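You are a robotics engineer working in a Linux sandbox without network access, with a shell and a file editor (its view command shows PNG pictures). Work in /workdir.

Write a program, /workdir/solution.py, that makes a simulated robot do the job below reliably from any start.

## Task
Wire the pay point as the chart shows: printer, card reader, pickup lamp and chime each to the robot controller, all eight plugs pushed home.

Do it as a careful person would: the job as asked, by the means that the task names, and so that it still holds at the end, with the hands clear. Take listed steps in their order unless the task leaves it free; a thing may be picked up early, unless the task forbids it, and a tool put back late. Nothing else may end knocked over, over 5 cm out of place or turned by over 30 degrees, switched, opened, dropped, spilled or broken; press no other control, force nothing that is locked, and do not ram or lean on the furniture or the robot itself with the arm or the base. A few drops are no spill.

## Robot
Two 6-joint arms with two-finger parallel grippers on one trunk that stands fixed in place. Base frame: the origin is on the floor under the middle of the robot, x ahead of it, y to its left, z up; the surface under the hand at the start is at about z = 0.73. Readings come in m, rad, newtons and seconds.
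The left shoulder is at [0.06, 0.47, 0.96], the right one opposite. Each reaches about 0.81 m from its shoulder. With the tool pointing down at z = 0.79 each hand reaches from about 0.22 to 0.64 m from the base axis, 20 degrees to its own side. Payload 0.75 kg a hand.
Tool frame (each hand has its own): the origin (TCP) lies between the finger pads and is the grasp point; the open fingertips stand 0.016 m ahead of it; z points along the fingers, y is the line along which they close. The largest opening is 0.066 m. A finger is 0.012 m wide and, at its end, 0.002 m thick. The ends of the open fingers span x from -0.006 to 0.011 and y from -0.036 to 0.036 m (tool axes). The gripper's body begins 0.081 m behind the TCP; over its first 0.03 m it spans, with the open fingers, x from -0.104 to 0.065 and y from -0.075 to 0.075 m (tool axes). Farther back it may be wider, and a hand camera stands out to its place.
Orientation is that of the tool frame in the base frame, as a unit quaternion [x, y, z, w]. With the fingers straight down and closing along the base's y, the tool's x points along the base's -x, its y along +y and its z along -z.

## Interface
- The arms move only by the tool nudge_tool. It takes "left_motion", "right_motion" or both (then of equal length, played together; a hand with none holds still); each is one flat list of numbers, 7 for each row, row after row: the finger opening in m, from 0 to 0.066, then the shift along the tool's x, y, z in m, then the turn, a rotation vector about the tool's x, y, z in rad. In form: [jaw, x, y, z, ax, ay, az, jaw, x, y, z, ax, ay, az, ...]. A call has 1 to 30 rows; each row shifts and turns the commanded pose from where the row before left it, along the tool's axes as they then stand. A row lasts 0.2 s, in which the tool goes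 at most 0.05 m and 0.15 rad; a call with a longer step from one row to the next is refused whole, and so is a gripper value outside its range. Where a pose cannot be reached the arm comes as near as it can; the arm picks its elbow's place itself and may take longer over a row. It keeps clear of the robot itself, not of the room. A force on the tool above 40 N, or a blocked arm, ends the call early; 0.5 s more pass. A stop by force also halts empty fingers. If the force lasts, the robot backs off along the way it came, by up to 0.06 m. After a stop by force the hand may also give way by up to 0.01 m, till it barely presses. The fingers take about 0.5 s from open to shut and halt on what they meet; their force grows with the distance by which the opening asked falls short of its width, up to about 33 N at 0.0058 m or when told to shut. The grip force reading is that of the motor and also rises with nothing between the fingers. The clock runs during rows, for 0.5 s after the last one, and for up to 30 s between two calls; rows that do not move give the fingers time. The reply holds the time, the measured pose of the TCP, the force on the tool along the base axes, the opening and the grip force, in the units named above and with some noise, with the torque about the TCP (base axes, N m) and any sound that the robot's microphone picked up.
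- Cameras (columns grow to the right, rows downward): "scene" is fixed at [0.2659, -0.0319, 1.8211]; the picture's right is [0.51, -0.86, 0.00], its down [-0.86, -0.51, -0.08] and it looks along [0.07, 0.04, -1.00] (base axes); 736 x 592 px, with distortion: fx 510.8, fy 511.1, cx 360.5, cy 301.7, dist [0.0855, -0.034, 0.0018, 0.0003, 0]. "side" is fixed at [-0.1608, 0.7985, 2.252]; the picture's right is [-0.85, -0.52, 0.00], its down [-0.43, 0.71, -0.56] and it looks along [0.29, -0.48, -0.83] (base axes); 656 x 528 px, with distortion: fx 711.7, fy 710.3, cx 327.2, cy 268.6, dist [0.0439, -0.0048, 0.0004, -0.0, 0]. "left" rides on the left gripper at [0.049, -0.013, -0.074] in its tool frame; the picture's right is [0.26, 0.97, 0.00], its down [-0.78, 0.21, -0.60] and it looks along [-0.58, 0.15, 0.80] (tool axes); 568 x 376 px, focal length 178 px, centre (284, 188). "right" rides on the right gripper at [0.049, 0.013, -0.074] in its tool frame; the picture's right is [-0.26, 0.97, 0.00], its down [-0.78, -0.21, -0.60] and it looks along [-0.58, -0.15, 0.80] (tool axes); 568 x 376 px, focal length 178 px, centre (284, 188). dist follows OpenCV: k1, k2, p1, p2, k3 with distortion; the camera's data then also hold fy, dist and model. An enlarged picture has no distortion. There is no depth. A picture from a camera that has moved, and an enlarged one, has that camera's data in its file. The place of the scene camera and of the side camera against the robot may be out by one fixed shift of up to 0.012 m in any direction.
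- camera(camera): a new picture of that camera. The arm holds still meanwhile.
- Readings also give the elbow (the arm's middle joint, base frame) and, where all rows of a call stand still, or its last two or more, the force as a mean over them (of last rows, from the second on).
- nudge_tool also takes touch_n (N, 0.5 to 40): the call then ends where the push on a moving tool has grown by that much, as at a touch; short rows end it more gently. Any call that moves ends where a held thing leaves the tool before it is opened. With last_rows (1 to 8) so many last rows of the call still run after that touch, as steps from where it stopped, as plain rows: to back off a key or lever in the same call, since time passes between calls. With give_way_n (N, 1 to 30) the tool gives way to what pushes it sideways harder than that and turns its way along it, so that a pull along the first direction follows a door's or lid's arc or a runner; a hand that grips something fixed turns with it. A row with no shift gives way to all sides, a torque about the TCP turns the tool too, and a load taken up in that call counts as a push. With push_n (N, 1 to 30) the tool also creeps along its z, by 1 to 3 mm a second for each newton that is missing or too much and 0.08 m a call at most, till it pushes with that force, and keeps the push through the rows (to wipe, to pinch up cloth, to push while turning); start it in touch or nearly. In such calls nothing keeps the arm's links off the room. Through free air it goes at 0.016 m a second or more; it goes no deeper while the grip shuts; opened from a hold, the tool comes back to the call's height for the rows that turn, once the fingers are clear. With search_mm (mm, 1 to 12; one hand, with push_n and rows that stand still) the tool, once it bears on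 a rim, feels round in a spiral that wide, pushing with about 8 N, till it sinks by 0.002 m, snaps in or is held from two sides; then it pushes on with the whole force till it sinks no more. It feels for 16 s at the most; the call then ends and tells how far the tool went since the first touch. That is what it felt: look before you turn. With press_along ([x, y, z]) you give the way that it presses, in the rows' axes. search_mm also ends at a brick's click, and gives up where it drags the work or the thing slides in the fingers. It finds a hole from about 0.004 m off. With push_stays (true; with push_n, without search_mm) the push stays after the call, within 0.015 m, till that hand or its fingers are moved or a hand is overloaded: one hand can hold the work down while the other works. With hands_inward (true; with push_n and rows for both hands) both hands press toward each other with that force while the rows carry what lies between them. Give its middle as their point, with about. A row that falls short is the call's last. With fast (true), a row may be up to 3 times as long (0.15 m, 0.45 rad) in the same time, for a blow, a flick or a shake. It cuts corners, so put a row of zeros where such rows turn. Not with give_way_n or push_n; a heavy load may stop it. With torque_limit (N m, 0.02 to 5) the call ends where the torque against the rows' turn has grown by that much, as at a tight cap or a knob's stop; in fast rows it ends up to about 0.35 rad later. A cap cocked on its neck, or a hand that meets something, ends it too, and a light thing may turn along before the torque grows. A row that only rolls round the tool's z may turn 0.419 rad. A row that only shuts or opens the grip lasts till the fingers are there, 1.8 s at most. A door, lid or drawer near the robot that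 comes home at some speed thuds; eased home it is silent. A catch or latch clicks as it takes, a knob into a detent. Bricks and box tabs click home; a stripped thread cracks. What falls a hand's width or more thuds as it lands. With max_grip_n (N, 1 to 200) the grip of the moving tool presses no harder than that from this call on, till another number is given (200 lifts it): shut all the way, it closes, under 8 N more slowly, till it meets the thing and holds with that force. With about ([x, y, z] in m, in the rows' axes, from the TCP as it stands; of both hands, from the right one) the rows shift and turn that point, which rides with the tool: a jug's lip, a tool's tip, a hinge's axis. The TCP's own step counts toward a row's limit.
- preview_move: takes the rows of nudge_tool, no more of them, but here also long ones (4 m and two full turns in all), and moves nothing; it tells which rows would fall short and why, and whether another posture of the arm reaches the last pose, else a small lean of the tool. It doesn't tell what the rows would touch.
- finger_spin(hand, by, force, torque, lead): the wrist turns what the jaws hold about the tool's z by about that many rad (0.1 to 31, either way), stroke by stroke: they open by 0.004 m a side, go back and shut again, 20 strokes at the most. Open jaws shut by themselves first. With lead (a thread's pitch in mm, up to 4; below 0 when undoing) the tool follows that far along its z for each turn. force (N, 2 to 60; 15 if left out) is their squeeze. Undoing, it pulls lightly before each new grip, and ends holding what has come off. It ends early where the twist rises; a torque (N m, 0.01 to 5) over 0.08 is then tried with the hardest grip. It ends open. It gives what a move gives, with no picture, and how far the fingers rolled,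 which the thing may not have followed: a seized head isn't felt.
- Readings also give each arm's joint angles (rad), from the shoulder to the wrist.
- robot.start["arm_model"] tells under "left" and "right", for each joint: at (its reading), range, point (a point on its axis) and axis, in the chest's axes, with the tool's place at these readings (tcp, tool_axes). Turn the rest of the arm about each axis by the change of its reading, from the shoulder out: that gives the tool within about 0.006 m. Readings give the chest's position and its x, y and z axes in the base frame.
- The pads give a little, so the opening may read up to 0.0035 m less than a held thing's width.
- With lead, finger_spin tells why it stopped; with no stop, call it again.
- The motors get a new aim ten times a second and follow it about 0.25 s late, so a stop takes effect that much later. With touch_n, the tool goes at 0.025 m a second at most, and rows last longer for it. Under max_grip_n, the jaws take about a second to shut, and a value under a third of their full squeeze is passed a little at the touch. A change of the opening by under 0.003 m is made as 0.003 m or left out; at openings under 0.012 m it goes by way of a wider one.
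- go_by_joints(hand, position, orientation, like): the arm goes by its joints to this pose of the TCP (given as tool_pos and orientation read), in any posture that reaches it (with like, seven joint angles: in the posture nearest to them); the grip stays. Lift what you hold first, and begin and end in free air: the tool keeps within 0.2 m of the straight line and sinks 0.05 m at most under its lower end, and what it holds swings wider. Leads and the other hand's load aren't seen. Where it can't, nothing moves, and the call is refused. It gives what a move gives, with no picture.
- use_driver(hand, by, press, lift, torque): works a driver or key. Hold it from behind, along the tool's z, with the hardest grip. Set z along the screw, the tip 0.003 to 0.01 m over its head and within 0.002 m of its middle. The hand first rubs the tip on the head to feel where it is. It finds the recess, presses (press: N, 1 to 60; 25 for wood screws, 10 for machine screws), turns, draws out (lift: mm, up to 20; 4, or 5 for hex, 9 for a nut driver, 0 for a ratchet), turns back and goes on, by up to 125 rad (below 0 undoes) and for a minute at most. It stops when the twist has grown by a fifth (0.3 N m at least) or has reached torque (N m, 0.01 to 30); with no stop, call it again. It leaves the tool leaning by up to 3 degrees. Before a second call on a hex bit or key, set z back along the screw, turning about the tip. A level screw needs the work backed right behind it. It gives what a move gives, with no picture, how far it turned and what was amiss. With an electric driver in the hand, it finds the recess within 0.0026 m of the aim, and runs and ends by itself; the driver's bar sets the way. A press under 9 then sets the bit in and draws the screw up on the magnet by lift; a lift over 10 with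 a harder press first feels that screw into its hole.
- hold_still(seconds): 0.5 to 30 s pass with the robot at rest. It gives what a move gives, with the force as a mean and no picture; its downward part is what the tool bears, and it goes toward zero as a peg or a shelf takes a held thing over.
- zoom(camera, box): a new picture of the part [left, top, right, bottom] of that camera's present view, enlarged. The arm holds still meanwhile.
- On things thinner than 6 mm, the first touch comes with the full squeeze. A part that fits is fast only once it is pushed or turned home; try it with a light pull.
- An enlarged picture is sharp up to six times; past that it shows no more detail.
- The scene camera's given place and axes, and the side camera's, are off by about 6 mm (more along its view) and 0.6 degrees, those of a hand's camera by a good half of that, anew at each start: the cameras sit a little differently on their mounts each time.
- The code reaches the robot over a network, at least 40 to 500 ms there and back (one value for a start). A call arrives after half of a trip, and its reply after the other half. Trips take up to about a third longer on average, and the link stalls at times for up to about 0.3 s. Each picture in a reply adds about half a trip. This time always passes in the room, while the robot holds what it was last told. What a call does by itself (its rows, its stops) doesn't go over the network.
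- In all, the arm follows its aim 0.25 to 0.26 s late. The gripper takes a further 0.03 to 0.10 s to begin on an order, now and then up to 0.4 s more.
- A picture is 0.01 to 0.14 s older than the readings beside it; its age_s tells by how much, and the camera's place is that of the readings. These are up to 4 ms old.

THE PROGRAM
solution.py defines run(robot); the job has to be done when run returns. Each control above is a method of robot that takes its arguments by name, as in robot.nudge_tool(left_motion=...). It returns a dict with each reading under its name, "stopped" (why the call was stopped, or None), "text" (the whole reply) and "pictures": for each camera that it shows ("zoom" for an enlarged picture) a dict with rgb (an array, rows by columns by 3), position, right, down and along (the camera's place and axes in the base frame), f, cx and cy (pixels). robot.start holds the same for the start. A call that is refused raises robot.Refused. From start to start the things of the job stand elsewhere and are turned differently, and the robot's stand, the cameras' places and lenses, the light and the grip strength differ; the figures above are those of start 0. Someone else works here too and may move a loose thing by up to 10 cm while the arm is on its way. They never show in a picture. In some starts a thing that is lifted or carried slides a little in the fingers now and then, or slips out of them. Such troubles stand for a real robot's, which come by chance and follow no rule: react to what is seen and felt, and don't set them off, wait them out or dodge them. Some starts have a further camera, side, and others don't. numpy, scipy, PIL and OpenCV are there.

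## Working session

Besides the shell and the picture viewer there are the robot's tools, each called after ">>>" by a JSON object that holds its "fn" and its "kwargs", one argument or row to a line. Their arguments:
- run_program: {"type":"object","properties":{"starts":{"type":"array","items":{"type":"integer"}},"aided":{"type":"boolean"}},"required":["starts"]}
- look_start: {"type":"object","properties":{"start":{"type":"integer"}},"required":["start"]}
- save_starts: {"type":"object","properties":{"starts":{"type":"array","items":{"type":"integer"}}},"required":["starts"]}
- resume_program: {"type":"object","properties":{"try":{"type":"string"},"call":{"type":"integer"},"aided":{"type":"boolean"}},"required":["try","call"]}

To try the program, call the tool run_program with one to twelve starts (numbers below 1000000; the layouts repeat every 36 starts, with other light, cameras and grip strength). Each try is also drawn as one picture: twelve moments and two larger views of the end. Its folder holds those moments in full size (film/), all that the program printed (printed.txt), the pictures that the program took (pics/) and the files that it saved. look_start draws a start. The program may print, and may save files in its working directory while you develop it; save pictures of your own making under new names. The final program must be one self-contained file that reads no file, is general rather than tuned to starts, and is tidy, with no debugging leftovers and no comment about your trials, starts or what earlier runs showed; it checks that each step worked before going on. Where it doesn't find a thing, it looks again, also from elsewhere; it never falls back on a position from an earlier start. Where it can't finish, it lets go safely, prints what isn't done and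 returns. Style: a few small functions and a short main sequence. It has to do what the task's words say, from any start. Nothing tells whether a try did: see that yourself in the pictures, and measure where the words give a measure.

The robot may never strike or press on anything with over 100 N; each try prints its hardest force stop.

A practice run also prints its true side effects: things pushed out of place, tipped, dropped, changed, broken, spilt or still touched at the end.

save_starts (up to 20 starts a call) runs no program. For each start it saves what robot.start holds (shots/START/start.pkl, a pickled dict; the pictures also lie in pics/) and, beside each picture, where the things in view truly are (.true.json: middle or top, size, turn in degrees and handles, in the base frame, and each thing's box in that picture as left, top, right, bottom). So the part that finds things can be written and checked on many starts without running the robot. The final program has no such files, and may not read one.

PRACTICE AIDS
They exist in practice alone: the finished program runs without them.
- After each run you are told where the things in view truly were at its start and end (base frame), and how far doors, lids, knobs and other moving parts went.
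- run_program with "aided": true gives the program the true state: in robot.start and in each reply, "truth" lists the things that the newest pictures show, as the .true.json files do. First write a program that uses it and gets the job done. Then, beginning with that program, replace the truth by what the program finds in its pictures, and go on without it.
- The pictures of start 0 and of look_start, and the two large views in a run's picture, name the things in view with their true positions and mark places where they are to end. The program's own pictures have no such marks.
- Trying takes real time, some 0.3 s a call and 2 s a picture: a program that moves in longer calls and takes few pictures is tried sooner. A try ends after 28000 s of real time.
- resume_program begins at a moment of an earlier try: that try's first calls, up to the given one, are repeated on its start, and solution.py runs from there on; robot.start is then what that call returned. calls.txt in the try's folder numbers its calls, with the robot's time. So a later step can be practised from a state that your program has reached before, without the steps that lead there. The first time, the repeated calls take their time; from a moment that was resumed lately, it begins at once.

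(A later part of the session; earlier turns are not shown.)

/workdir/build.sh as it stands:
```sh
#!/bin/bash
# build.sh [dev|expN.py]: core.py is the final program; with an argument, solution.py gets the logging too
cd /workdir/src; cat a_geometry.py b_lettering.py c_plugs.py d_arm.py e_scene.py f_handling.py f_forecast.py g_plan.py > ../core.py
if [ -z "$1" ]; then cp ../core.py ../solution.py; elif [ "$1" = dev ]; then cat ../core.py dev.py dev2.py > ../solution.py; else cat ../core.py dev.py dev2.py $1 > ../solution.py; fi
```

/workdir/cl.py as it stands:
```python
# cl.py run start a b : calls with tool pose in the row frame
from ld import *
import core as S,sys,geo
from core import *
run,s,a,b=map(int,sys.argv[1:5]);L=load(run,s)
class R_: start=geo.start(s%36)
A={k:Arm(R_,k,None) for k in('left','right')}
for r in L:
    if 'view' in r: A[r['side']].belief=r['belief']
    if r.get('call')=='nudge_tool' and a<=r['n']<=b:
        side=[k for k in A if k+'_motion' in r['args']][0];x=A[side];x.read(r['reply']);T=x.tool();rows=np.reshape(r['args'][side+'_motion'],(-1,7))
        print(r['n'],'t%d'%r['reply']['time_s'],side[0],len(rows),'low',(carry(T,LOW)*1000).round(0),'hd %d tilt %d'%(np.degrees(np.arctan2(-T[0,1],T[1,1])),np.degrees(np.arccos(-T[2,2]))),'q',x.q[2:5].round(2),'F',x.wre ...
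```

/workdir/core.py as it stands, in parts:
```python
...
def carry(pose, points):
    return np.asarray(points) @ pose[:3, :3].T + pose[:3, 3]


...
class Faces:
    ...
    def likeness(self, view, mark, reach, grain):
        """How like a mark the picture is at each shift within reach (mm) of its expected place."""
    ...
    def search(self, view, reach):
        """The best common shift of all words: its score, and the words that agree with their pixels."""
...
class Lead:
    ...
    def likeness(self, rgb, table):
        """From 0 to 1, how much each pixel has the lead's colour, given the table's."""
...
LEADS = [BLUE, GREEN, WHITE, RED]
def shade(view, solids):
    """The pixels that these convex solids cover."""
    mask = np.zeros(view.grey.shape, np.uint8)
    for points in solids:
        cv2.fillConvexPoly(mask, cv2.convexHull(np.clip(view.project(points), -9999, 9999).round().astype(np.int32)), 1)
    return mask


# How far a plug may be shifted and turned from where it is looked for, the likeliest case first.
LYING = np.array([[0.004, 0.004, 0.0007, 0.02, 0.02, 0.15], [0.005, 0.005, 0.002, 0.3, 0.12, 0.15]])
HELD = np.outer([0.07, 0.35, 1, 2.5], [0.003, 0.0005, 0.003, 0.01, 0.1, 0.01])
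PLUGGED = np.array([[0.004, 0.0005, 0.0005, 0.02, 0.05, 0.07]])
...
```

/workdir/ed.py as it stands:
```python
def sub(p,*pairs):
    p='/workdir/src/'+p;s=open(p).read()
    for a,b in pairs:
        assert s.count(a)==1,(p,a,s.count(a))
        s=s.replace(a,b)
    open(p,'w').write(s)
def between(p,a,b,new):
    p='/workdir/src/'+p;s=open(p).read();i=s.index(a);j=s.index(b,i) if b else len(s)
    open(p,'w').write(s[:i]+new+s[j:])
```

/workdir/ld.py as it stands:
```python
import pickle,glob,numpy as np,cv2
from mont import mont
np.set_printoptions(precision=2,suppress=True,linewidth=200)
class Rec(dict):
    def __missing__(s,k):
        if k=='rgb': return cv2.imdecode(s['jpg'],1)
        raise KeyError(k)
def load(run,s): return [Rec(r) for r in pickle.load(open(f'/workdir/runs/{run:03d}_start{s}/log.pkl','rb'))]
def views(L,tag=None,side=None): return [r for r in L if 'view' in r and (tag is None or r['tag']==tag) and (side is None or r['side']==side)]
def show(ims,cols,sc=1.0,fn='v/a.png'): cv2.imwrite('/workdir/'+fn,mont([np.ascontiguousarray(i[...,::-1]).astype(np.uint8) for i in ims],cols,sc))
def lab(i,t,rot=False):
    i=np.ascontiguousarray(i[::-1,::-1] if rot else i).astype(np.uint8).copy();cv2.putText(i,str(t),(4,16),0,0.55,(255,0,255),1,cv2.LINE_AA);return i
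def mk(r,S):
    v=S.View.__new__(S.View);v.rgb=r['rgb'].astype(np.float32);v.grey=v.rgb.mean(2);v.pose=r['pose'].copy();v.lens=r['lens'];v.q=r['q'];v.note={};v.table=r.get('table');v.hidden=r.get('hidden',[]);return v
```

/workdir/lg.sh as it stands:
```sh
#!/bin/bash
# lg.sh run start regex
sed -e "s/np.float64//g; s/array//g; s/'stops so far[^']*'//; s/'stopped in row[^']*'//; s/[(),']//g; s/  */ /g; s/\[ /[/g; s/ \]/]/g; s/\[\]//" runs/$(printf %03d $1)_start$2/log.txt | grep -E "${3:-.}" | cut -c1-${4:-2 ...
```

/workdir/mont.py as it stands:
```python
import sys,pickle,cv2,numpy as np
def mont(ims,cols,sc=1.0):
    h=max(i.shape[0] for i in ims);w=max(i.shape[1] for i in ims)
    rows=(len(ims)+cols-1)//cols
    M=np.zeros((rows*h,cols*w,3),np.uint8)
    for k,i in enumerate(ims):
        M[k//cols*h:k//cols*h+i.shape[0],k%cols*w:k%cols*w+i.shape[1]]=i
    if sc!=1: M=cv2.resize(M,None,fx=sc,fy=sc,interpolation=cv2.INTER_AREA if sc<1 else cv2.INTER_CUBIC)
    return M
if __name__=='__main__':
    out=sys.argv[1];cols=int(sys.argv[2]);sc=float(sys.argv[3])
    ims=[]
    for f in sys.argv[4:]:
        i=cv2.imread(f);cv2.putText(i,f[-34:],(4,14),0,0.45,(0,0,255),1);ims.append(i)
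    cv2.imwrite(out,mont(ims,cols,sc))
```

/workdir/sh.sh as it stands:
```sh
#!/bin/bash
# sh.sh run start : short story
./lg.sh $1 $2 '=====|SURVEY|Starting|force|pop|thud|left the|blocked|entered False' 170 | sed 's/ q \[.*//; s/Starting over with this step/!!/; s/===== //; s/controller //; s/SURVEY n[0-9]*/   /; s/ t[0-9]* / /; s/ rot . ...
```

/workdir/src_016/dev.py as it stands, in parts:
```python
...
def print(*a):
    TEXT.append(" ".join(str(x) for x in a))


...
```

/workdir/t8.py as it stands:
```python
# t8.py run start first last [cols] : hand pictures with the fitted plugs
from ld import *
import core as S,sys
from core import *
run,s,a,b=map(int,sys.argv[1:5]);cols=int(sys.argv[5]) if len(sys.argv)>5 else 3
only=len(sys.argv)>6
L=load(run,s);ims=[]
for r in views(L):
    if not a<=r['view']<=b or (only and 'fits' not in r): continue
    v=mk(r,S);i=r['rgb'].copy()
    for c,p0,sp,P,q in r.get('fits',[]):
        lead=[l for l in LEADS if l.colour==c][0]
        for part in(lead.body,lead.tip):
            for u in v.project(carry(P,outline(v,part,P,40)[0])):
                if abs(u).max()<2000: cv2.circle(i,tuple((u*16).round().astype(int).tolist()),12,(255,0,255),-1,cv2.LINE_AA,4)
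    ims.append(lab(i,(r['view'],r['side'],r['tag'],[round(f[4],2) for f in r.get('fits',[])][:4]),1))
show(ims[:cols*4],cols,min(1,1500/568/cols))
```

```bash
cd /workdir; ./sh.sh 18 159 170; ./lg.sh 18 159 'INSPECT|HEARD' 150; echo; ./sh.sh 18 156 170; ./lg.sh 18 162 'Starting|=====' 130 | grep -B1 Starting
```

```text
    b:-17 -101 18-63 56 16 g:-72 -188 13-108 -28 14 w:-176 298 16-128 142 17 r:-72 -455 -17-22 -298 -17
relay n28 L white -128 142 17 -200 56 0 tilt 10
    b:-17 -101 17-63 56 15 g:-108 -28 15-71 -188 12 w:-175 298 17-196 47 -8 r:-72 -455 -17-22 -298 -16
relay n59 R green -71 -188 12 -165 -227 0 tilt 16
    b:-63 56 16-17 -101 17 g:-108 -29 14-161 -224 0 w:-175 298 17-196 46 -8 r:-72 -455 -18-22 -298 -17
plug_in n88 R green -108 -29 14 SOUND tilt 32
    b:-63 56 16-17 -101 17 g:-159 -232 -22 w:-176 299 16-196 47 -8 r:-72 -455 -18-22 -298 -17
tug n140 R -75 -121 -150 [-0.08 0. 0.]
    b:-95 -91 26-64 55 16 g:-159 -236 -26 w:-176 299 17-196 46 -8 r:-72 -455 -18-22 -298 -17
plug_in n163 L white -176 299 17 reader DATA tilt 32
!!: the white plug has slid in the fingers.
    b:-94 -93 25-63 56 17 g:-159 -235 -26 w:-194 43 -17-87 185 -9 r:-72 -455 -18-22 -298 -17
plug_in n197 L blue -63 56 17 printer NET tilt 22
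    b:-112 -17 -67 g:-160 -237 -35 w:-210 42 -22-88 184 -11 r:-72 -455 -18-23 -298 -17
relay n243 R red -23 -298 -17 -165 -86 0 tilt 10
    b:-112 -17 -68 g:-159 -238 -36 w:-209 41 -22-87 186 -7 r:-162 -78 22-106 -405 -45
plug_in n271 R green -159 -238 -36 chime IN tilt 22
    b:-111 -17 -67 w:-210 42 -22-87 186 -7 r:-104 -401 -33-118 -139 15
relay n325 R red -104 -401 -33 -200 -221 0 tilt 10
    b:-111 -17 -66 w:-210 42 -21-87 186 -8 r:-116 -142 14-198 -218 10
plug_in n350 L blue -111 -17 -66 NET tilt 22
    w:-210 42 -21-87 185 -11 r:-116 -142 15-198 -218 11
plug_in n404 L white -210 42 -21 PAY tilt 32
    w:-86 185 -4 r:-116 -142 15-198 -218 11
relay n452 R red -116 -142 15 -130 -26 0 tilt 16
    w:-86 187 -4 r:-192 -226 -13-130 -20 0
plug_in n481 L red -130 -20 0 LAMP tilt 38
    w:-85 188 -3 r:-192 -235 -48
plug_in n525 R red -192 -235 -48 lamp POWER tilt 22
    w:-85 189 -1
plug_in n570 L white -85 189 -1 reader DATA tilt 32
!!: the white plug has slid in the fingers.
    w:-83 194 3
relay n602 L white -83 194 3 -165 101 0 tilt 10
    w:-190 92 26
plug_in n632 L white -190 92 26 reader DATA tilt 32
 HEARD 124 nudge_tool [heard: snap]
 INSPECT n132 controller SOUND [-1. 0.2 1.5 -4.8 -0.6 22.6]
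 HEARD 229 nudge_tool [heard: snap]
 INSPECT n235 printer NET [-0.3 0.2 -0.3 41.4 -64. 2.1]
 HEARD 308 nudge_tool [heard: snap]
 INSPECT n316 chime IN [1. -0. -0.4 1.5 -55.1 -1.1]
 HEARD 387 nudge_tool [heard: snap]
 INSPECT n395 controller NET [-0.4 0.1 1.4 -26.3 14.1 -34.8]
 HEARD 435 nudge_tool [heard: snap]
 INSPECT n443 controller PAY [-1.3 0.2 1.3 -26.4 -7. 1.4]
 HEARD 509 nudge_tool [heard: snap]
 INSPECT n517 controller LAMP [-0.1 0.2 0.7 3.8 -17.3 3.5]
 HEARD 553 nudge_tool [heard: snap]
 INSPECT n561 lamp POWER [-0.4 0.1 0.6 -4.3 -69.2 3.8]
 HEARD 668 nudge_tool [heard: snap]
 INSPECT n676 reader DATA [-1.4 0.1 0.9 -14.8 0.9 0.9]
 INSPECT n680 chime IN [0.6 -0.1 -0.1 -1.6 -45.8 -3.2]
 INSPECT n683 lamp POWER [-0.3 0.2 0.5 -6. -73.5 4.5]
 INSPECT n686 controller SOUND [-0.8 0.2 1.1 11.4 -16.3 21.7]
 INSPECT n692 controller LAMP [-0.2 0.4 0.7 -1.3 -19.8 3.9]
 INSPECT n696 controller PAY [-1.4 0.1 1.2 -18.5 -16.3 13.9]
 INSPECT n699 controller NET [-0.5 0.1 1.2 -17. -3.3 -61.6]
 INSPECT n702 reader DATA [-1.3 0.1 0.8 -13.5 -9.3 -1.]
 INSPECT n705 printer NET [-1.5 -0.5 -0.1 7. -10.7 102.3]

    b:-152 10 -25-83 159 -25 g:-32 -232 -2-26 -68 -3 w:-36 283 5-55 445 2 r:-22 -297 -15-68 -456 -15
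relay n26 L white -36 283 5 -200 116 0 tilt 10
 STOP 40 stopped in row 5 L hand: the held thing left the tool; the commanded pose is now the measured one
!!: the L hand was stopped: stopped in row 5 left hand: the held thing left the tool; the commanded pose is now the measured one.
    b:-152 10 -25-84 161 -25 g:-26 -67 -1-32 -232 -1 w:-67 268 0-54 445 3 r:-23 -298 -16-68 -456 -14
tug n51 R -91 -230 180 [-0.08 0.06 0.]
    b:-152 9 -25-84 161 -26 g:-107 -180 -5-26 -69 -11 w:-68 267 0-55 446 3 r:-22 -297 -16-68 -457 -16
relay n74 R green -107 -180 -5 -200 -197 0 tilt 10
    b:-152 9 -24-83 160 -25 g:-194 -199 -24-27 -69 -11 w:-68 268 0-54 445 2 r:-22 -298 -16-68 -456 -16
relay n102 L blue -83 160 -25 -165 233 0 tilt 10
    b:-152 10 -25-159 230 -1 g:-194 -199 -24-26 -70 -11 w:-68 268 1-54 445 3 r:-23 -298 -16-68 -456 -15
plug_in n130 R blue -152 10 -25 NET tilt 22
    b:-156 240 27 g:-194 -199 -24-27 -70 -10 w:-68 267 0-55 449 10 r:-23 -298 -16-68 -457 -16
plug_in n183 R green -27 -70 -10 SOUND tilt 22
    b:-156 240 27 g:-194 -202 -31 w:-68 267 0-54 446 2 r:-23 -298 -16-68 -456 -16
plug_in n235 R red -23 -298 -16 LAMP tilt 22
    b:-156 241 27 g:-194 -203 -31 w:-68 267 0-54 445 1 r:-98 -370 -66
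plug_in n277 R green -194 -203 -31 chime IN tilt 22
    b:-156 240 27 w:-68 267 0-55 446 3 r:-98 -369 -66
plug_in n329 R red -98 -369 -66 lamp POWER tilt 22
    b:-156 240 27 w:-69 267 0-54 445 3
relay n370 L white -69 267 0 -165 116 0 tilt 10
    b:-156 240 27 w:-161 111 -17-93 405 37
plug_in n399 L white -93 405 37 reader DATA tilt 32
    b:-156 241 28C w:-160 109 -14
plug_in n450 R white -160 109 -14 PAY tilt 32
    b:-130 209 30
plug_in n500 L blue -130 209 30 printer NET tilt 22
 HEARD 518 nudge_tool [heard: pop pop]
    w:-42 46 -24
tug n614 L -108 162 110 [0. 0.06 0.]
!!: the fingers do not hold the cable alone.
    w:-54 45 -31-6 169 -54
tug n633 L -123 220 -100 [-0.08 0. 0.]
    w:-41 180 -35-80 83 -9C
relay n658 L white -41 180 -35 -95 191 0 tilt 10
 STOP 671 stopped in row 5 L hand: the held thing left the tool; the commanded pose is now the measured one
!!: the L hand was stopped: stopped in row 5 left hand: the held thing left the tool; the commanded pose is now the measured one.
    w:-64 199 -36-72 208 -47
relay n682 L white -72 208 -47 -165 311 0 tilt 10
    w:-157 311 13
tug n733 R -159 117 150 [-0.08 -0.06 0.]
    w:-158 314 27-175 52 0
plug_in n756 L white -158 314 27 reader DATA tilt 32
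 entered False n782 tip [-0.32 -2.91 -0.9]
    w:-174 41 -20
plug_in n820 R white -174 41 -20 PAY tilt 32
 entered False n848 tip [-0.8 1.69 -2.58]
===== relay n418 t890 left white -146 96 -21 -165 26 0 tilt 10
Starting over with this step: the fingers do not hold the white plug alone.
```

View /workdir/runs/018_start159/film.png

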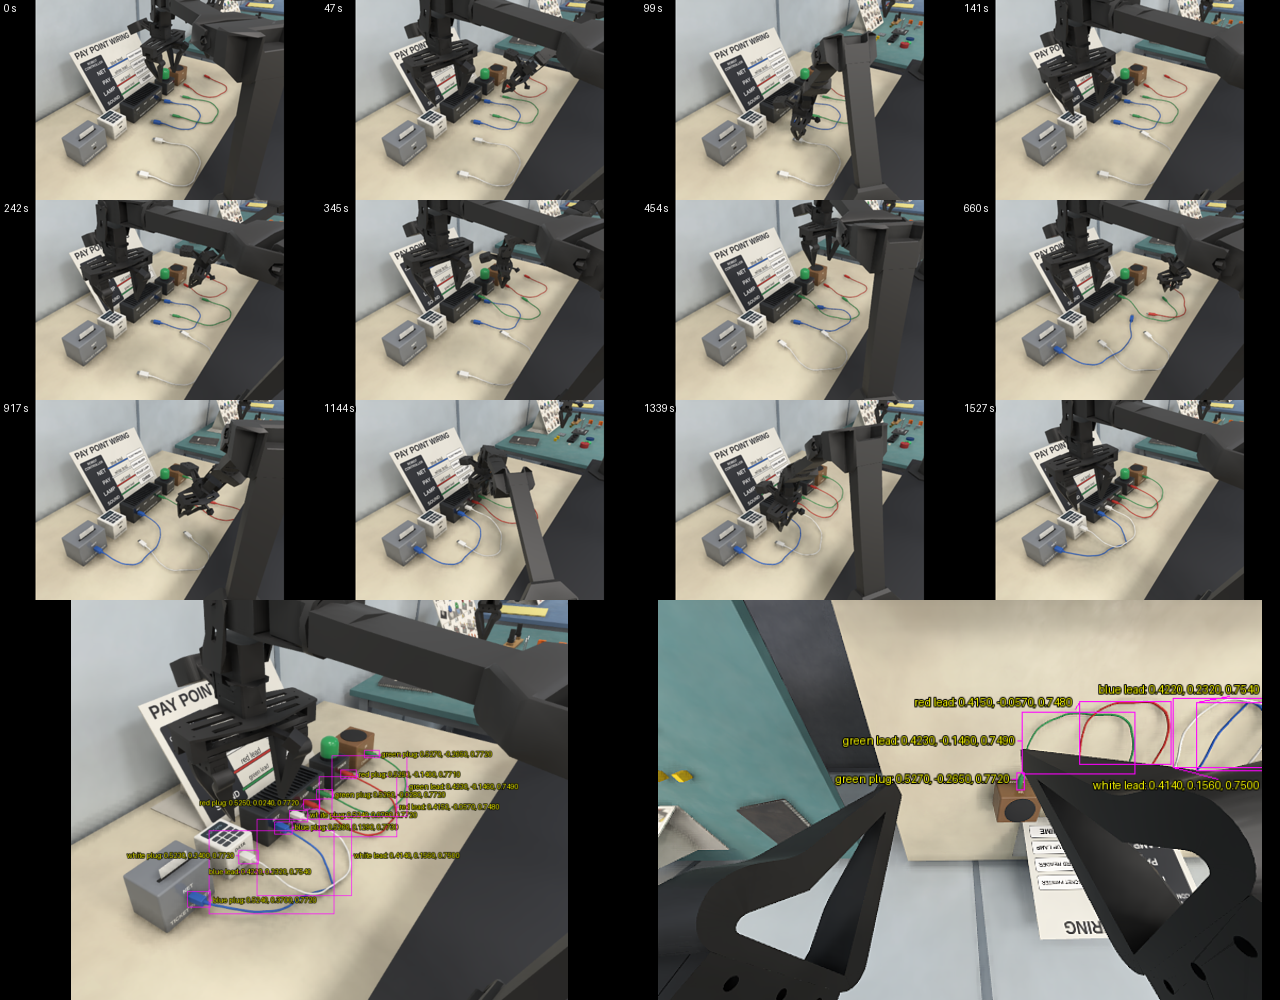

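```bash
cd /workdir && cat > t26.py <<'E'
# depth at the snap, and depths seen at inspection (first and last)
import re,glob,sys,numpy as np,collections
np.set_printoptions(precision=1,suppress=True,linewidth=200)
num=lambda s:np.array(s.split(),float)
reach=dict(blue=13,white=9,green=14,red=9.5)
S=collections.defaultdict(list);I=collections.defaultdict(list)
for f in sorted(sum([glob.glob('runs/%03d_*/log.txt'%int(r)) for r in sys.argv[1].split(',')],[])):
    leans=[];snap=False;first={};last={}
    for l in open(f):
        if l.startswith('====='):
            m=re.search(r'(blue|white|green|red)',l);c=m and m.group(1);leans=[];snap=False
        if 'HEARD' in l and 'snap' in l: snap=True;k=len(leans)
        m=re.search(r'(?:lean (\d+)|entered True) n\d+ tip \[([^\]]*)\].*F \[([^\]]*)\]',l)
        if m:
            leans.append((num(m.group(2))[0]-reach[c],float(m.group(1) or -1),num(m.group(3))[0]))
            if snap and m.group(1)=='0' and k>0 and len(leans)>k: S[c].append((leans[k-1][0],leans[k][0],leans[-1][0],leans[k][1],leans[k][2]))
        m=re.search(r'INSPECT n\d+ (\w+ \w+) \[([^\]]*)\]',l)
        if m: first.setdefault(m.group(1),num(m.group(2)));last[m.group(1)]=num(m.group(2))
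    for s in last: I[s].append((first[s][0],last[s][0],last[s][4],last[s][5]))
for c,T in S.items():
    T=np.array(T);print(c,len(T),'before',np.percentile(T[:,0],[0,10,50,90,100]),'at snap',np.percentile(T[:,1],[0,10,50,90,100]),'relaxed',np.percentile(T[:,2],[0,50,100]),'force',np.percentile(T[:,3],[0,50,100]),np.percentile(T[:,4],[0,50,100]))
for s,T in I.items():
    T=np.array(T);print('%-17s'%s,len(T),'first',np.percentile(T[:,0],[0,10,50,90,100]),'last',np.percentile(T[:,1],[0,10,50,90,100]),'pitch',np.percentile(T[:,2],[0,50,100]),'yaw',np.percentile(T[:,3],[0,10,50,90,100]))
E
python t26.py 15,16,17,18; ./lg.sh 18 159 'lean|snap|entered|=====' 150 | sed -n '/n197/,/n243/p'; grep -l push_again runs/*/log.txt
```

```text
blue 60 before [-5.3 -4.7 -4.1 -2.5 -1.9] at snap [-2.2 -1.3 -0.3  0.2  1.4] relaxed [-2.1 -0.3  1.1] force [ 4. 19. 22.] [-21.7 -13.6  -4.9]
green 60 before [-6.8 -4.9 -4.3 -3.5 -1.8] at snap [-1.8 -1.3 -0.5  0.2  0.7] relaxed [-1.7 -0.3  0.6] force [13. 19. 25.] [-20.2 -13.4  -7.7]
white 54 before [-5.4 -4.9 -4.3 -2.2 -1.8] at snap [-2.2 -1.6 -1.  -0.   0.4] relaxed [-2.1 -0.8  0.1] force [ 4. 16. 19.] [-20.2 -12.1  -6.2]
red 29 before [-5.  -4.7 -4.  -2.  -1.3] at snap [-1.7 -1.  -0.4  0.2  0.4] relaxed [-1.4 -0.4  0.4] force [ 4. 19. 22.] [-22.  -12.4  -4.6]
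controller NET    30 first [-1.5 -1.1 -0.6 -0.4 -0.1] last [-1.6 -1.4 -1.1 -0.5 -0.1] pitch [-28.5   7.3  37. ] yaw [-85.6 -69.5 -45.1  -1.8   2.6]
lamp POWER        29 first [-1.4 -1.2 -0.2  0.1  0.1] last [-1.4 -1.1 -0.3  0.   0.2] pitch [-73.5 -20.7  18.2] yaw [-5.7 -3.3  1.1  9.7 47.7]
chime IN          30 first [-0.3  0.3  0.7  1.   1.2] last [-0.3  0.2  0.6  1.1  1.3] pitch [-73.8 -52.7 -31.4] yaw [-20.7  -4.9   1.8   3.8  11.6]
controller SOUND  30 first [-1.1 -0.6 -0.1  0.3  0.3] last [-1.  -0.6 -0.2  0.2  0.3] pitch [-55.7 -24.7   8.5] yaw [-14.1   1.6   5.1  24.8  29. ]
reader DATA       30 first [-2.1 -1.8 -1.  -0.6 -0.4] last [-2.1 -1.9 -1.1 -0.6 -0.5] pitch [-44.4  -2.2  21.2] yaw [-93.7 -77.5 -15.   -2.4   0.6]
printer NET       30 first [-0.4  0.1  0.6  0.9  1.2] last [-1.5 -0.   0.6  0.8  0.9] pitch [-58.  -33.8  16.7] yaw [-36.5 -16.4   5.1  17.9 102.3]
controller PAY    30 first [-1.8 -1.6 -0.9 -0.5 -0.5] last [-2.1 -1.6 -1.  -0.6 -0.4] pitch [-38.3  14.2  50.5] yaw [-81.9  -8.2   0.5  66.3 122.5]
controller LAMP   29 first [-1.  -0.8 -0.1  0.3  0.4] last [-1.3 -0.9 -0.1  0.2  0.6] pitch [-97.6 -40.6  25.8] yaw [-3.7 -1.8  2.6 53.3 68.4]
===== plug_in n197 t460 left blue -63 56 17 printer NET tilt 22 q [0.27 0.53 1.88 -0.31 0.39 0.53]
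 entered True n228 tip [10.61 -0.23 -0.7] rot [9. 23. -7.] F [-1.8 0.9 4.1] w 13.8 slip [-2. 1.1 -36.9]
 HEARD 229 nudge_tool [heard: snap]
 lean 4 n229 tip [11.21 -0.2 -0.61] rot [3. 7. -5.] F [-5.2 -0.2 0.7] w 13.8 slip [-2. 1.1 -36.9]
 lean 0 n230 tip [11.19 -0.27 -0.58] rot [-0. 2. 4.] F [0. -0.7 0.7] w 13.8 slip [-2. 1.1 -36.9]
===== relay n243 t576 right red -23 -298 -17 -165 -86 0 tilt 10
```

```bash
cd /workdir && ./lg.sh 18 156 'PILE|=====|pop|DRAW' 110 | sed -n 12,32p; python cl.py 18 156 505 522; python t8.py 18 156 440 524 4 > /dev/null; python - <<'E'
from ld import *
L=load(18,156);ims=[lab(r['rgb'],(r['view'],r['side'],r['tag']),1) for r in views(L) if r['view'] in range(392,399) and r['side']=='left' or r['view'] in range(443,450) and r['side']=='left' or 492<=r['view']<=520 and r['side']=='left']
print(len(ims));show(ims[:12],4,0.66)
E
```

```text
PILE rest 0.90
===== plug_in n183 t455 right green -27 -70 -10 controller SOUND tilt 22 q [0.55 0.67 1.59 -0.37 0.61 0.91]
PILE rest 0.90
===== plug_in n235 t553 right red -23 -298 -16 controller LAMP tilt 22 q [0.64 0.75 1.44 -0.37 0.7 0.97]
PILE r>g rest 0.46
===== plug_in n277 t651 right green -194 -203 -31 chime IN tilt 22 q [0.01 0.5 1.92 -0.02 0.36 0.1]
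PILE r>g rest 0.20
===== plug_in n329 t772 right red -98 -369 -66 lamp POWER tilt 22 q [0.32 0.55 1.82 -0.3 0.44 0.65]
PILE g>r r>g rest 0.20
===== relay n370 t861 left white -69 267 0 -165 116 0 tilt 10
PILE g>r r>g w>b rest 0.70
===== plug_in n399 t909 left white -93 405 37 reader DATA tilt 32 q [0.87 0.97 1.02 -0.52 0.83 1.2]
PILE b>w g>r r>g w>b rest 0.40
===== plug_in n450 t1025 right white -160 109 -14 controller PAY tilt 32 q [0.77 0.8 1.39 -0.67 0.66 1.32]
PILE g>r r>g w>b rest 0.40
===== plug_in n500 t1127 left blue -130 209 30 printer NET tilt 22 q [0.64 0.73 1.47 -0.33 0.65 0.91]
 HEARD 518 nudge_tool [heard: pop pop]
PILE g>r r>g w>b rest 0.00
DRAW controller PAY -42 46 -24
===== tug n614 t1323 left -108 162 110 [0. 0.06 0.]
PILE r>g w>b rest 0.00
506 t1142 l 4 low [-141.  197.   27.] hd 26 tilt 21 q [ 1.22 -0.38  1.04] F [-0. -1.  0.] w33 
509 t1144 l 2 low [-142.  202.   10.] hd 26 tilt 22 q [ 1.24 -0.4   1.01] F [ 0. -2.  0.] w33 
510 t1145 l 2 low [-144.  205.    2.] hd 27 tilt 22 q [ 1.24 -0.4   1.01] F [-2.  3.  6.] w32 
511 t1147 l 6 low [-146.  203.    2.] hd 27 tilt 22 q [ 1.24 -0.41  1.01] F [ 0. -1.  1.] w33 
512 t1149 l 3 low [-145.  203.    3.] hd 26 tilt 22 q [ 1.24 -0.41  1.01] F [0. 0. 1.] w14 
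513 t1150 l 3 low [-173.  190.    3.] hd 26 tilt 22 q [ 1.24 -0.41  1.04] F [ 3. -3. -1.] w14 
514 t1151 l 2 low [-176.  190.   10.] hd 27 tilt 22 q [ 1.25 -0.4   1.05] F [ 3. -2. -1.] w14 
515 t1152 l 5 low [-175.  194.   67.] hd 27 tilt 22 q [ 1.24 -0.38  1.16] F [ 4. -0. -2.] w14 
517 t1159 l 26 low [-97. 298.  81.] hd -2 tilt 20 q [ 1.7  -0.29  0.65] F [ 3. -6. -3.] w14 
518 t1160 l 3 low [-79. 336.  77.] hd 0 tilt 20 q [ 1.71 -0.35  0.67] F [ 3. -2. -1.] w14 
519 t1161 l 2 low [-82. 328.  78.] hd 0 tilt 21 q [ 1.71 -0.35  0.66] F [ 2. -2. -1.] w14 
522 t1164 l 4 low [-66. 311.  57.] hd -1 tilt 21 q [ 1.63 -0.33  0.62] F [-3.  3. -0.] w14 
12
```

View /workdir/v/a.png

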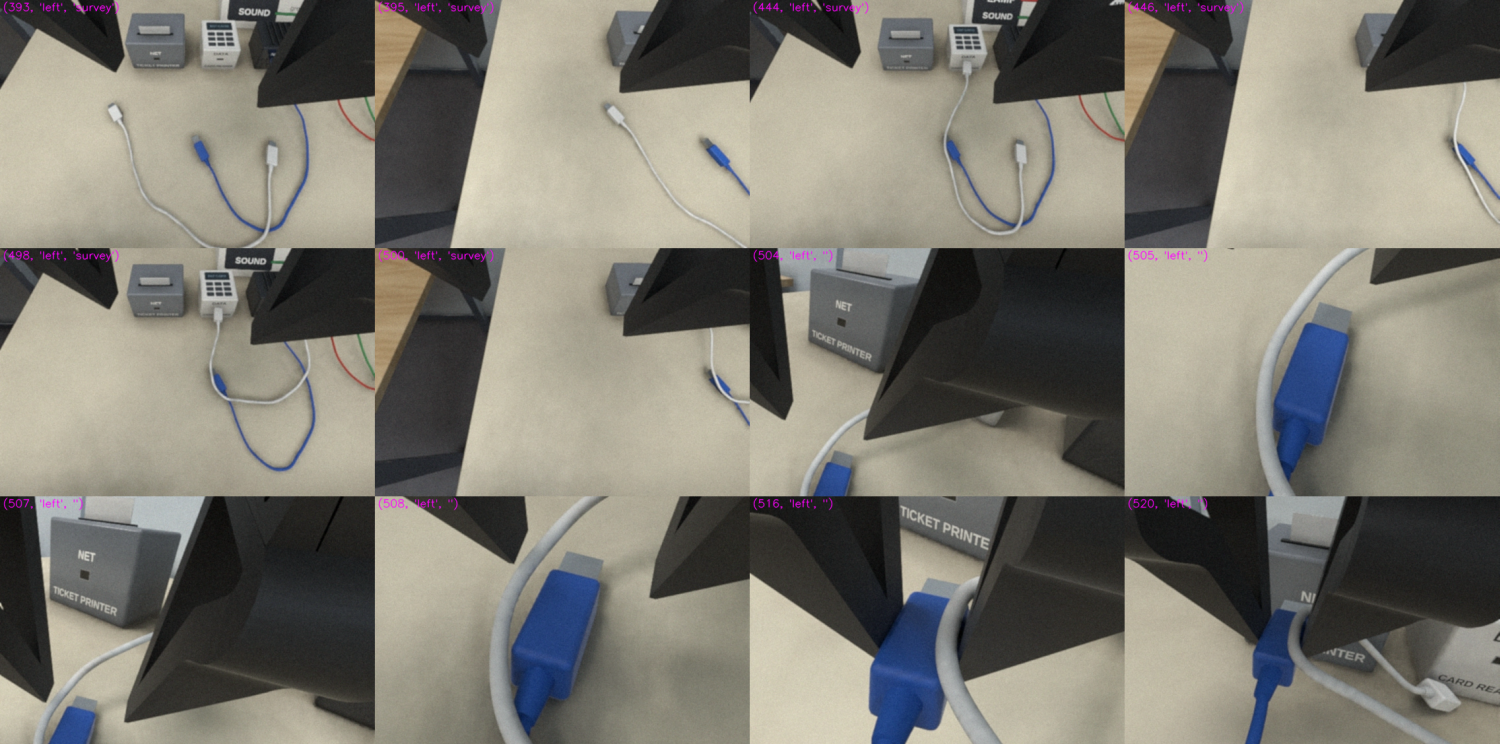

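```bash
cd /workdir && cat > t27.py <<'E'
# other leads over the plug in close pictures
from ld import *
import core as S,sys,glob
from core import *
rows=[]
for d in sorted(sum([glob.glob('runs/%03d_*/log.pkl'%int(r)) for r in sys.argv[1].split(',')],[])):
    run,s=int(d[5:8]),int(d.split('start')[1].split('/')[0]);L=load(run,s)
    for r in views(L,''):
        if 'fits' not in r or r['lens'][0,0]<500: continue
        c,p0,sp,P,q=max(r['fits'],key=lambda f:f[4]);lead=[l for l in LEADS if l.colour==c][0]
        if q<0.5 or (sp==PLUGGED[0]).all(): continue
        held=r['width']<0.02;v=mk(r,S)
        body=shade(v,[carry(P,lead.body)]);sm=cv2.GaussianBlur(v.rgb,(0,0),1.5)
        x=[(cv2.morphologyEx(np.uint8(o.likeness(sm,v.table)>0.5),cv2.MORPH_OPEN,np.ones((9,9)))*body).sum()/body.sum() if o is not lead else 0 for o in LEADS]
        rows.append((max(x),run,s,r['view'],c,LEADS[int(np.argmax(x))].colour,held,q,r['jpg']))
for held in (True,False):
    R=sorted([r for r in rows if r[6]==held],key=lambda r:-r[0]);print(held,len(R),[sum(r[0]>t for r in R) for t in (0.005,0.01,0.02,0.04,0.08)])
    show([lab(cv2.imdecode(r[-1],1),'%.3f %d %d n%d %s<%s'%r[:6],1) for r in R[:20]],5,0.53,'v/%s.png'%'ba'[held])
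E
python t27.py 15,16,17,18
```

```text
True 867 [np.int64(38), np.int64(10), np.int64(5), np.int64(4), np.int64(3)]
False 732 [np.int64(16), np.int64(4), np.int64(0), np.int64(0), np.int64(0)]
```

View /workdir/v/a.png

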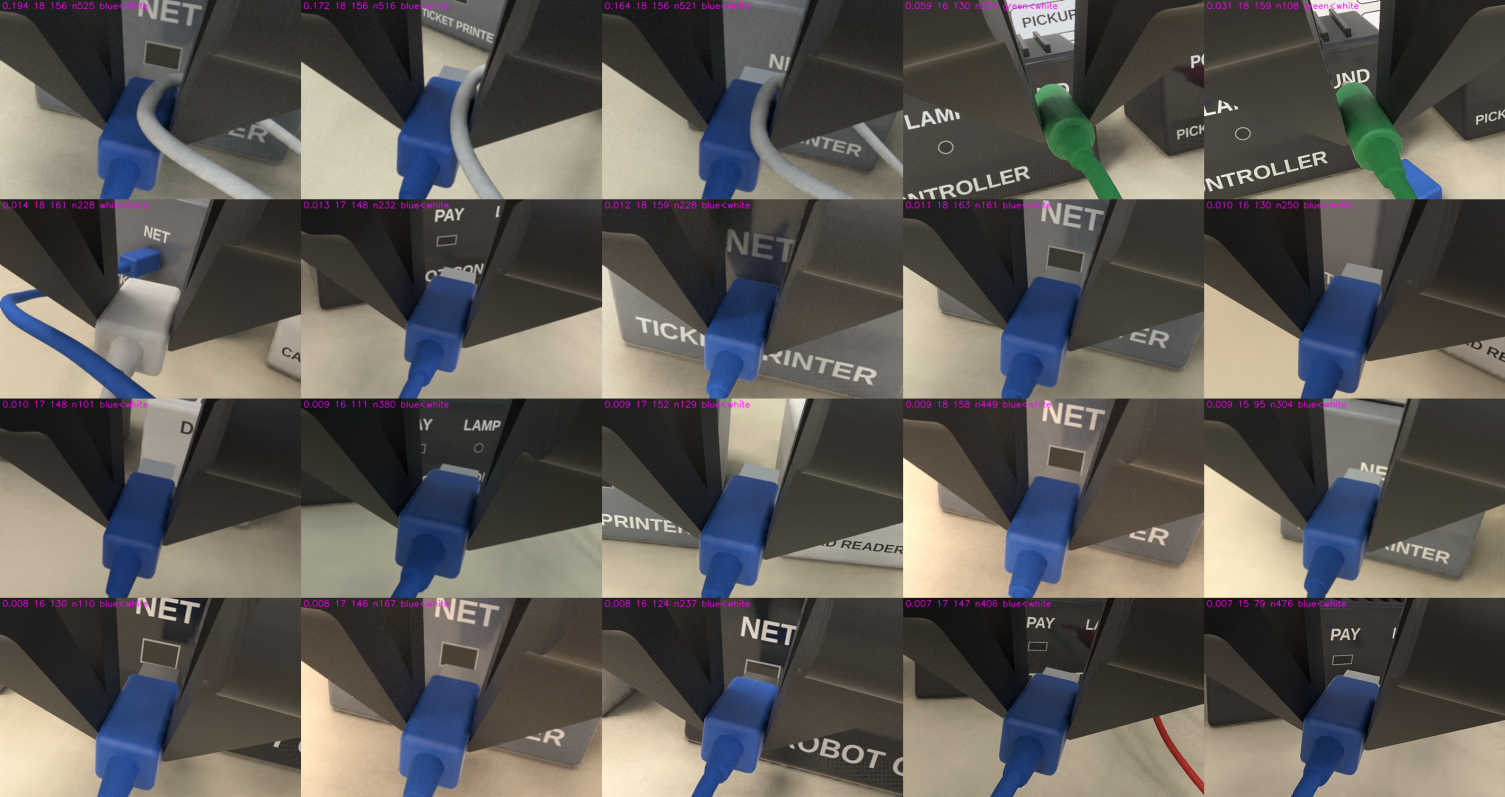

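```bash
cd /workdir && python - <<'E'
from ed import *
sub('c_plugs.py',
('''# How far a plug may be shifted''','''def overlaid(view, lead, pose):
    """The share of a plug's body that shows the colour of another lead."""
    body = cv2.erode(shade(view, [carry(pose, lead.body)]), np.ones((15, 15))) > shade(view, view.hidden[:1])
    smooth = cv2.GaussianBlur(view.rgb, (0, 0), 1.5)
    others = np.uint8(sum(other.likeness(smooth, view.table) > 0.5 for other in LEADS if other is not lead))
    return cv2.morphologyEx(others, cv2.MORPH_OPEN, np.ones((9, 9)))[body].mean()


# How far a plug may be shifted'''))
E
./build.sh dev; cat > t28.py <<'E'
from ld import *
import core as S,sys,glob
from core import *
rows=[]
for d in sorted(sum([glob.glob('runs/%03d_*/log.pkl'%int(r)) for r in sys.argv[1].split(',')],[])):
    run,s=int(d[5:8]),int(d.split('start')[1].split('/')[0]);L=load(run,s)
    for r in views(L,''):
        if 'fits' not in r or r['lens'][0,0]<500 or r['width']>0.02: continue
        c,p0,sp,P,q=r['fits'][0];lead=[l for l in LEADS if l.colour==c][0]
        if run>14 and not np.allclose(sp,HELD[1]): continue
        rows.append((overlaid(mk(r,S),lead,p0),run,s,r['view'],c,r['jpg']))
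R=sorted(rows,key=lambda r:-r[0]);print(len(R),[int(sum(r[0]>t for r in R)) for t in (0.005,0.01,0.02,0.04,0.08)])
show([lab(cv2.imdecode(r[-1],1),'%.3f %d %d n%d %s'%r[:5],1) for r in R[:15]],5,0.53)
E
python t28.py 14,15,16,17,18
```

```text
641 [10, 9, 7, 6, 4]
```

View /workdir/v/a.png

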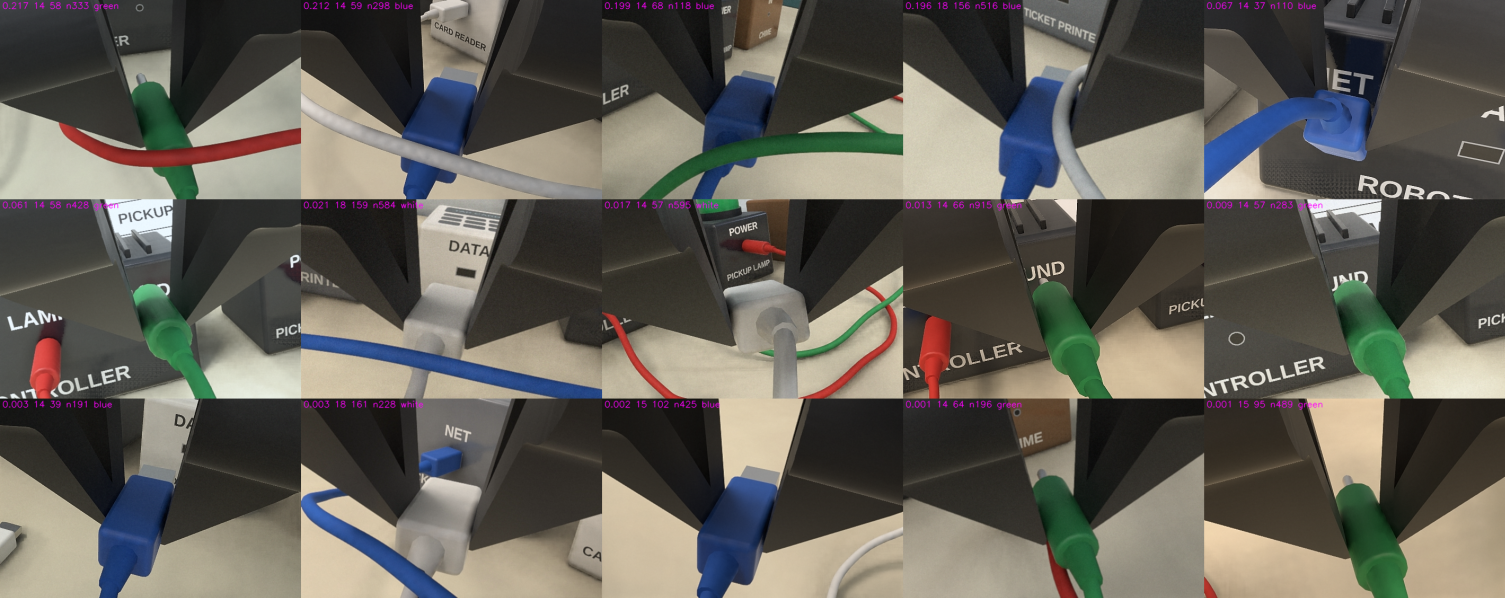

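```bash
cd /workdir && python - <<'E'
from ed import *
sub('c_plugs.py',
('''    """The share of a plug's body that shows the colour of another lead."""
    body = cv2.erode(shade(view, [carry(pose, lead.body)]), np.ones((15, 15))) > shade(view, view.hidden[:1])
''','''    """The share of a plug's back, toward its front, that shows the colour of another lead."""
    back = cv2.erode(shade(view, [carry(pose, np.maximum(lead.body, [-0.018, -1, 0.002]))]), np.ones((15, 15)))
'''),
('''np.ones((9, 9)))[body].mean()''','''np.ones((9, 9)))[back > shade(view, view.hidden[:1])].mean()'''))
E
./build.sh dev; python t28.py 14,15,16,17,18
```

```text
641 [5, 4, 4, 3, 2]
```

View /workdir/v/a.png

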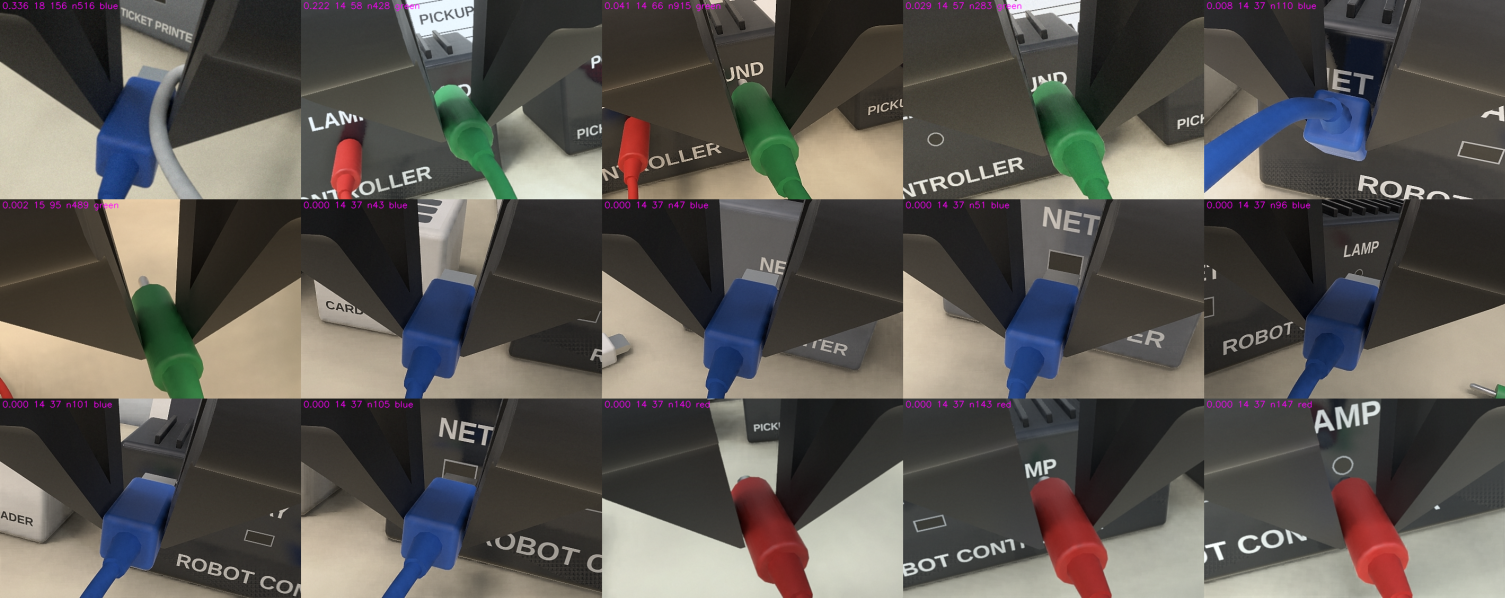

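```bash
cd /workdir && python - <<'E'
from ed import *
between('c_plugs.py','def overlaid','# How far a plug may be shifted','''def overlaid(view, lead, pose):
    """Whether another lead's colour shows on top of a plug, toward its front."""
    top = cv2.erode(shade(view, [carry(pose, np.maximum(lead.body, [-0.018, -1, 0.002]))]), np.ones((15, 15)))
    smooth = cv2.GaussianBlur(view.rgb, (0, 0), 1.5)
    others = sum((other.likeness(smooth, view.table) > 0.5) * (-9 if other is lead else 1) for other in LEADS)
    others = cv2.morphologyEx(np.uint8(others > 0), cv2.MORPH_OPEN, np.ones((9, 9)))
    return (others & top > shade(view, view.hidden[:1])).sum() / max(top.sum(), 1)


''')
E
./build.sh dev; python t28.py 14,15,16,17,18; grep -n -A10 'def overlaid' src/c_plugs.py; cat ed.py
```

```text
641 [3, 2, 2, 2, 1]
59:def overlaid(view, lead, pose):
60-    """Whether another lead's colour shows on top of a plug, toward its front."""
61-    top = cv2.erode(shade(view, [carry(pose, np.maximum(lead.body, [-0.018, -1, 0.002]))]), np.ones((15, 15)))
62-    smooth = cv2.GaussianBlur(view.rgb, (0, 0), 1.5)
63-    others = sum((other.likeness(smooth, view.table) > 0.5) * (-9 if other is lead else 1) for other in LEADS)
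64-    others = cv2.morphologyEx(np.uint8(others > 0), cv2.MORPH_OPEN, np.ones((9, 9)))
65-    return (others & top > shade(view, view.hidden[:1])).sum() / max(top.sum(), 1)
66-
67-
68-# How far a plug may be shifted and turned from where it is looked for, the likeliest case first.
69-LYING = np.array([[0.004, 0.004, 0.0007, 0.02, 0.02, 0.15], [0.005, 0.005, 0.002, 0.3, 0.12, 0.15]])
def sub(p,*pairs):
    p='/workdir/src/'+p;s=open(p).read()
    for a,b in pairs:
        assert s.count(a)==1,(p,a,s.count(a))
        s=s.replace(a,b)
    open(p,'w').write(s)
def between(p,a,b,new):
    p='/workdir/src/'+p;s=open(p).read();i=s.index(a);j=s.index(b,i) if b else len(s)
    open(p,'w').write(s[:i]+new+s[j:])
```

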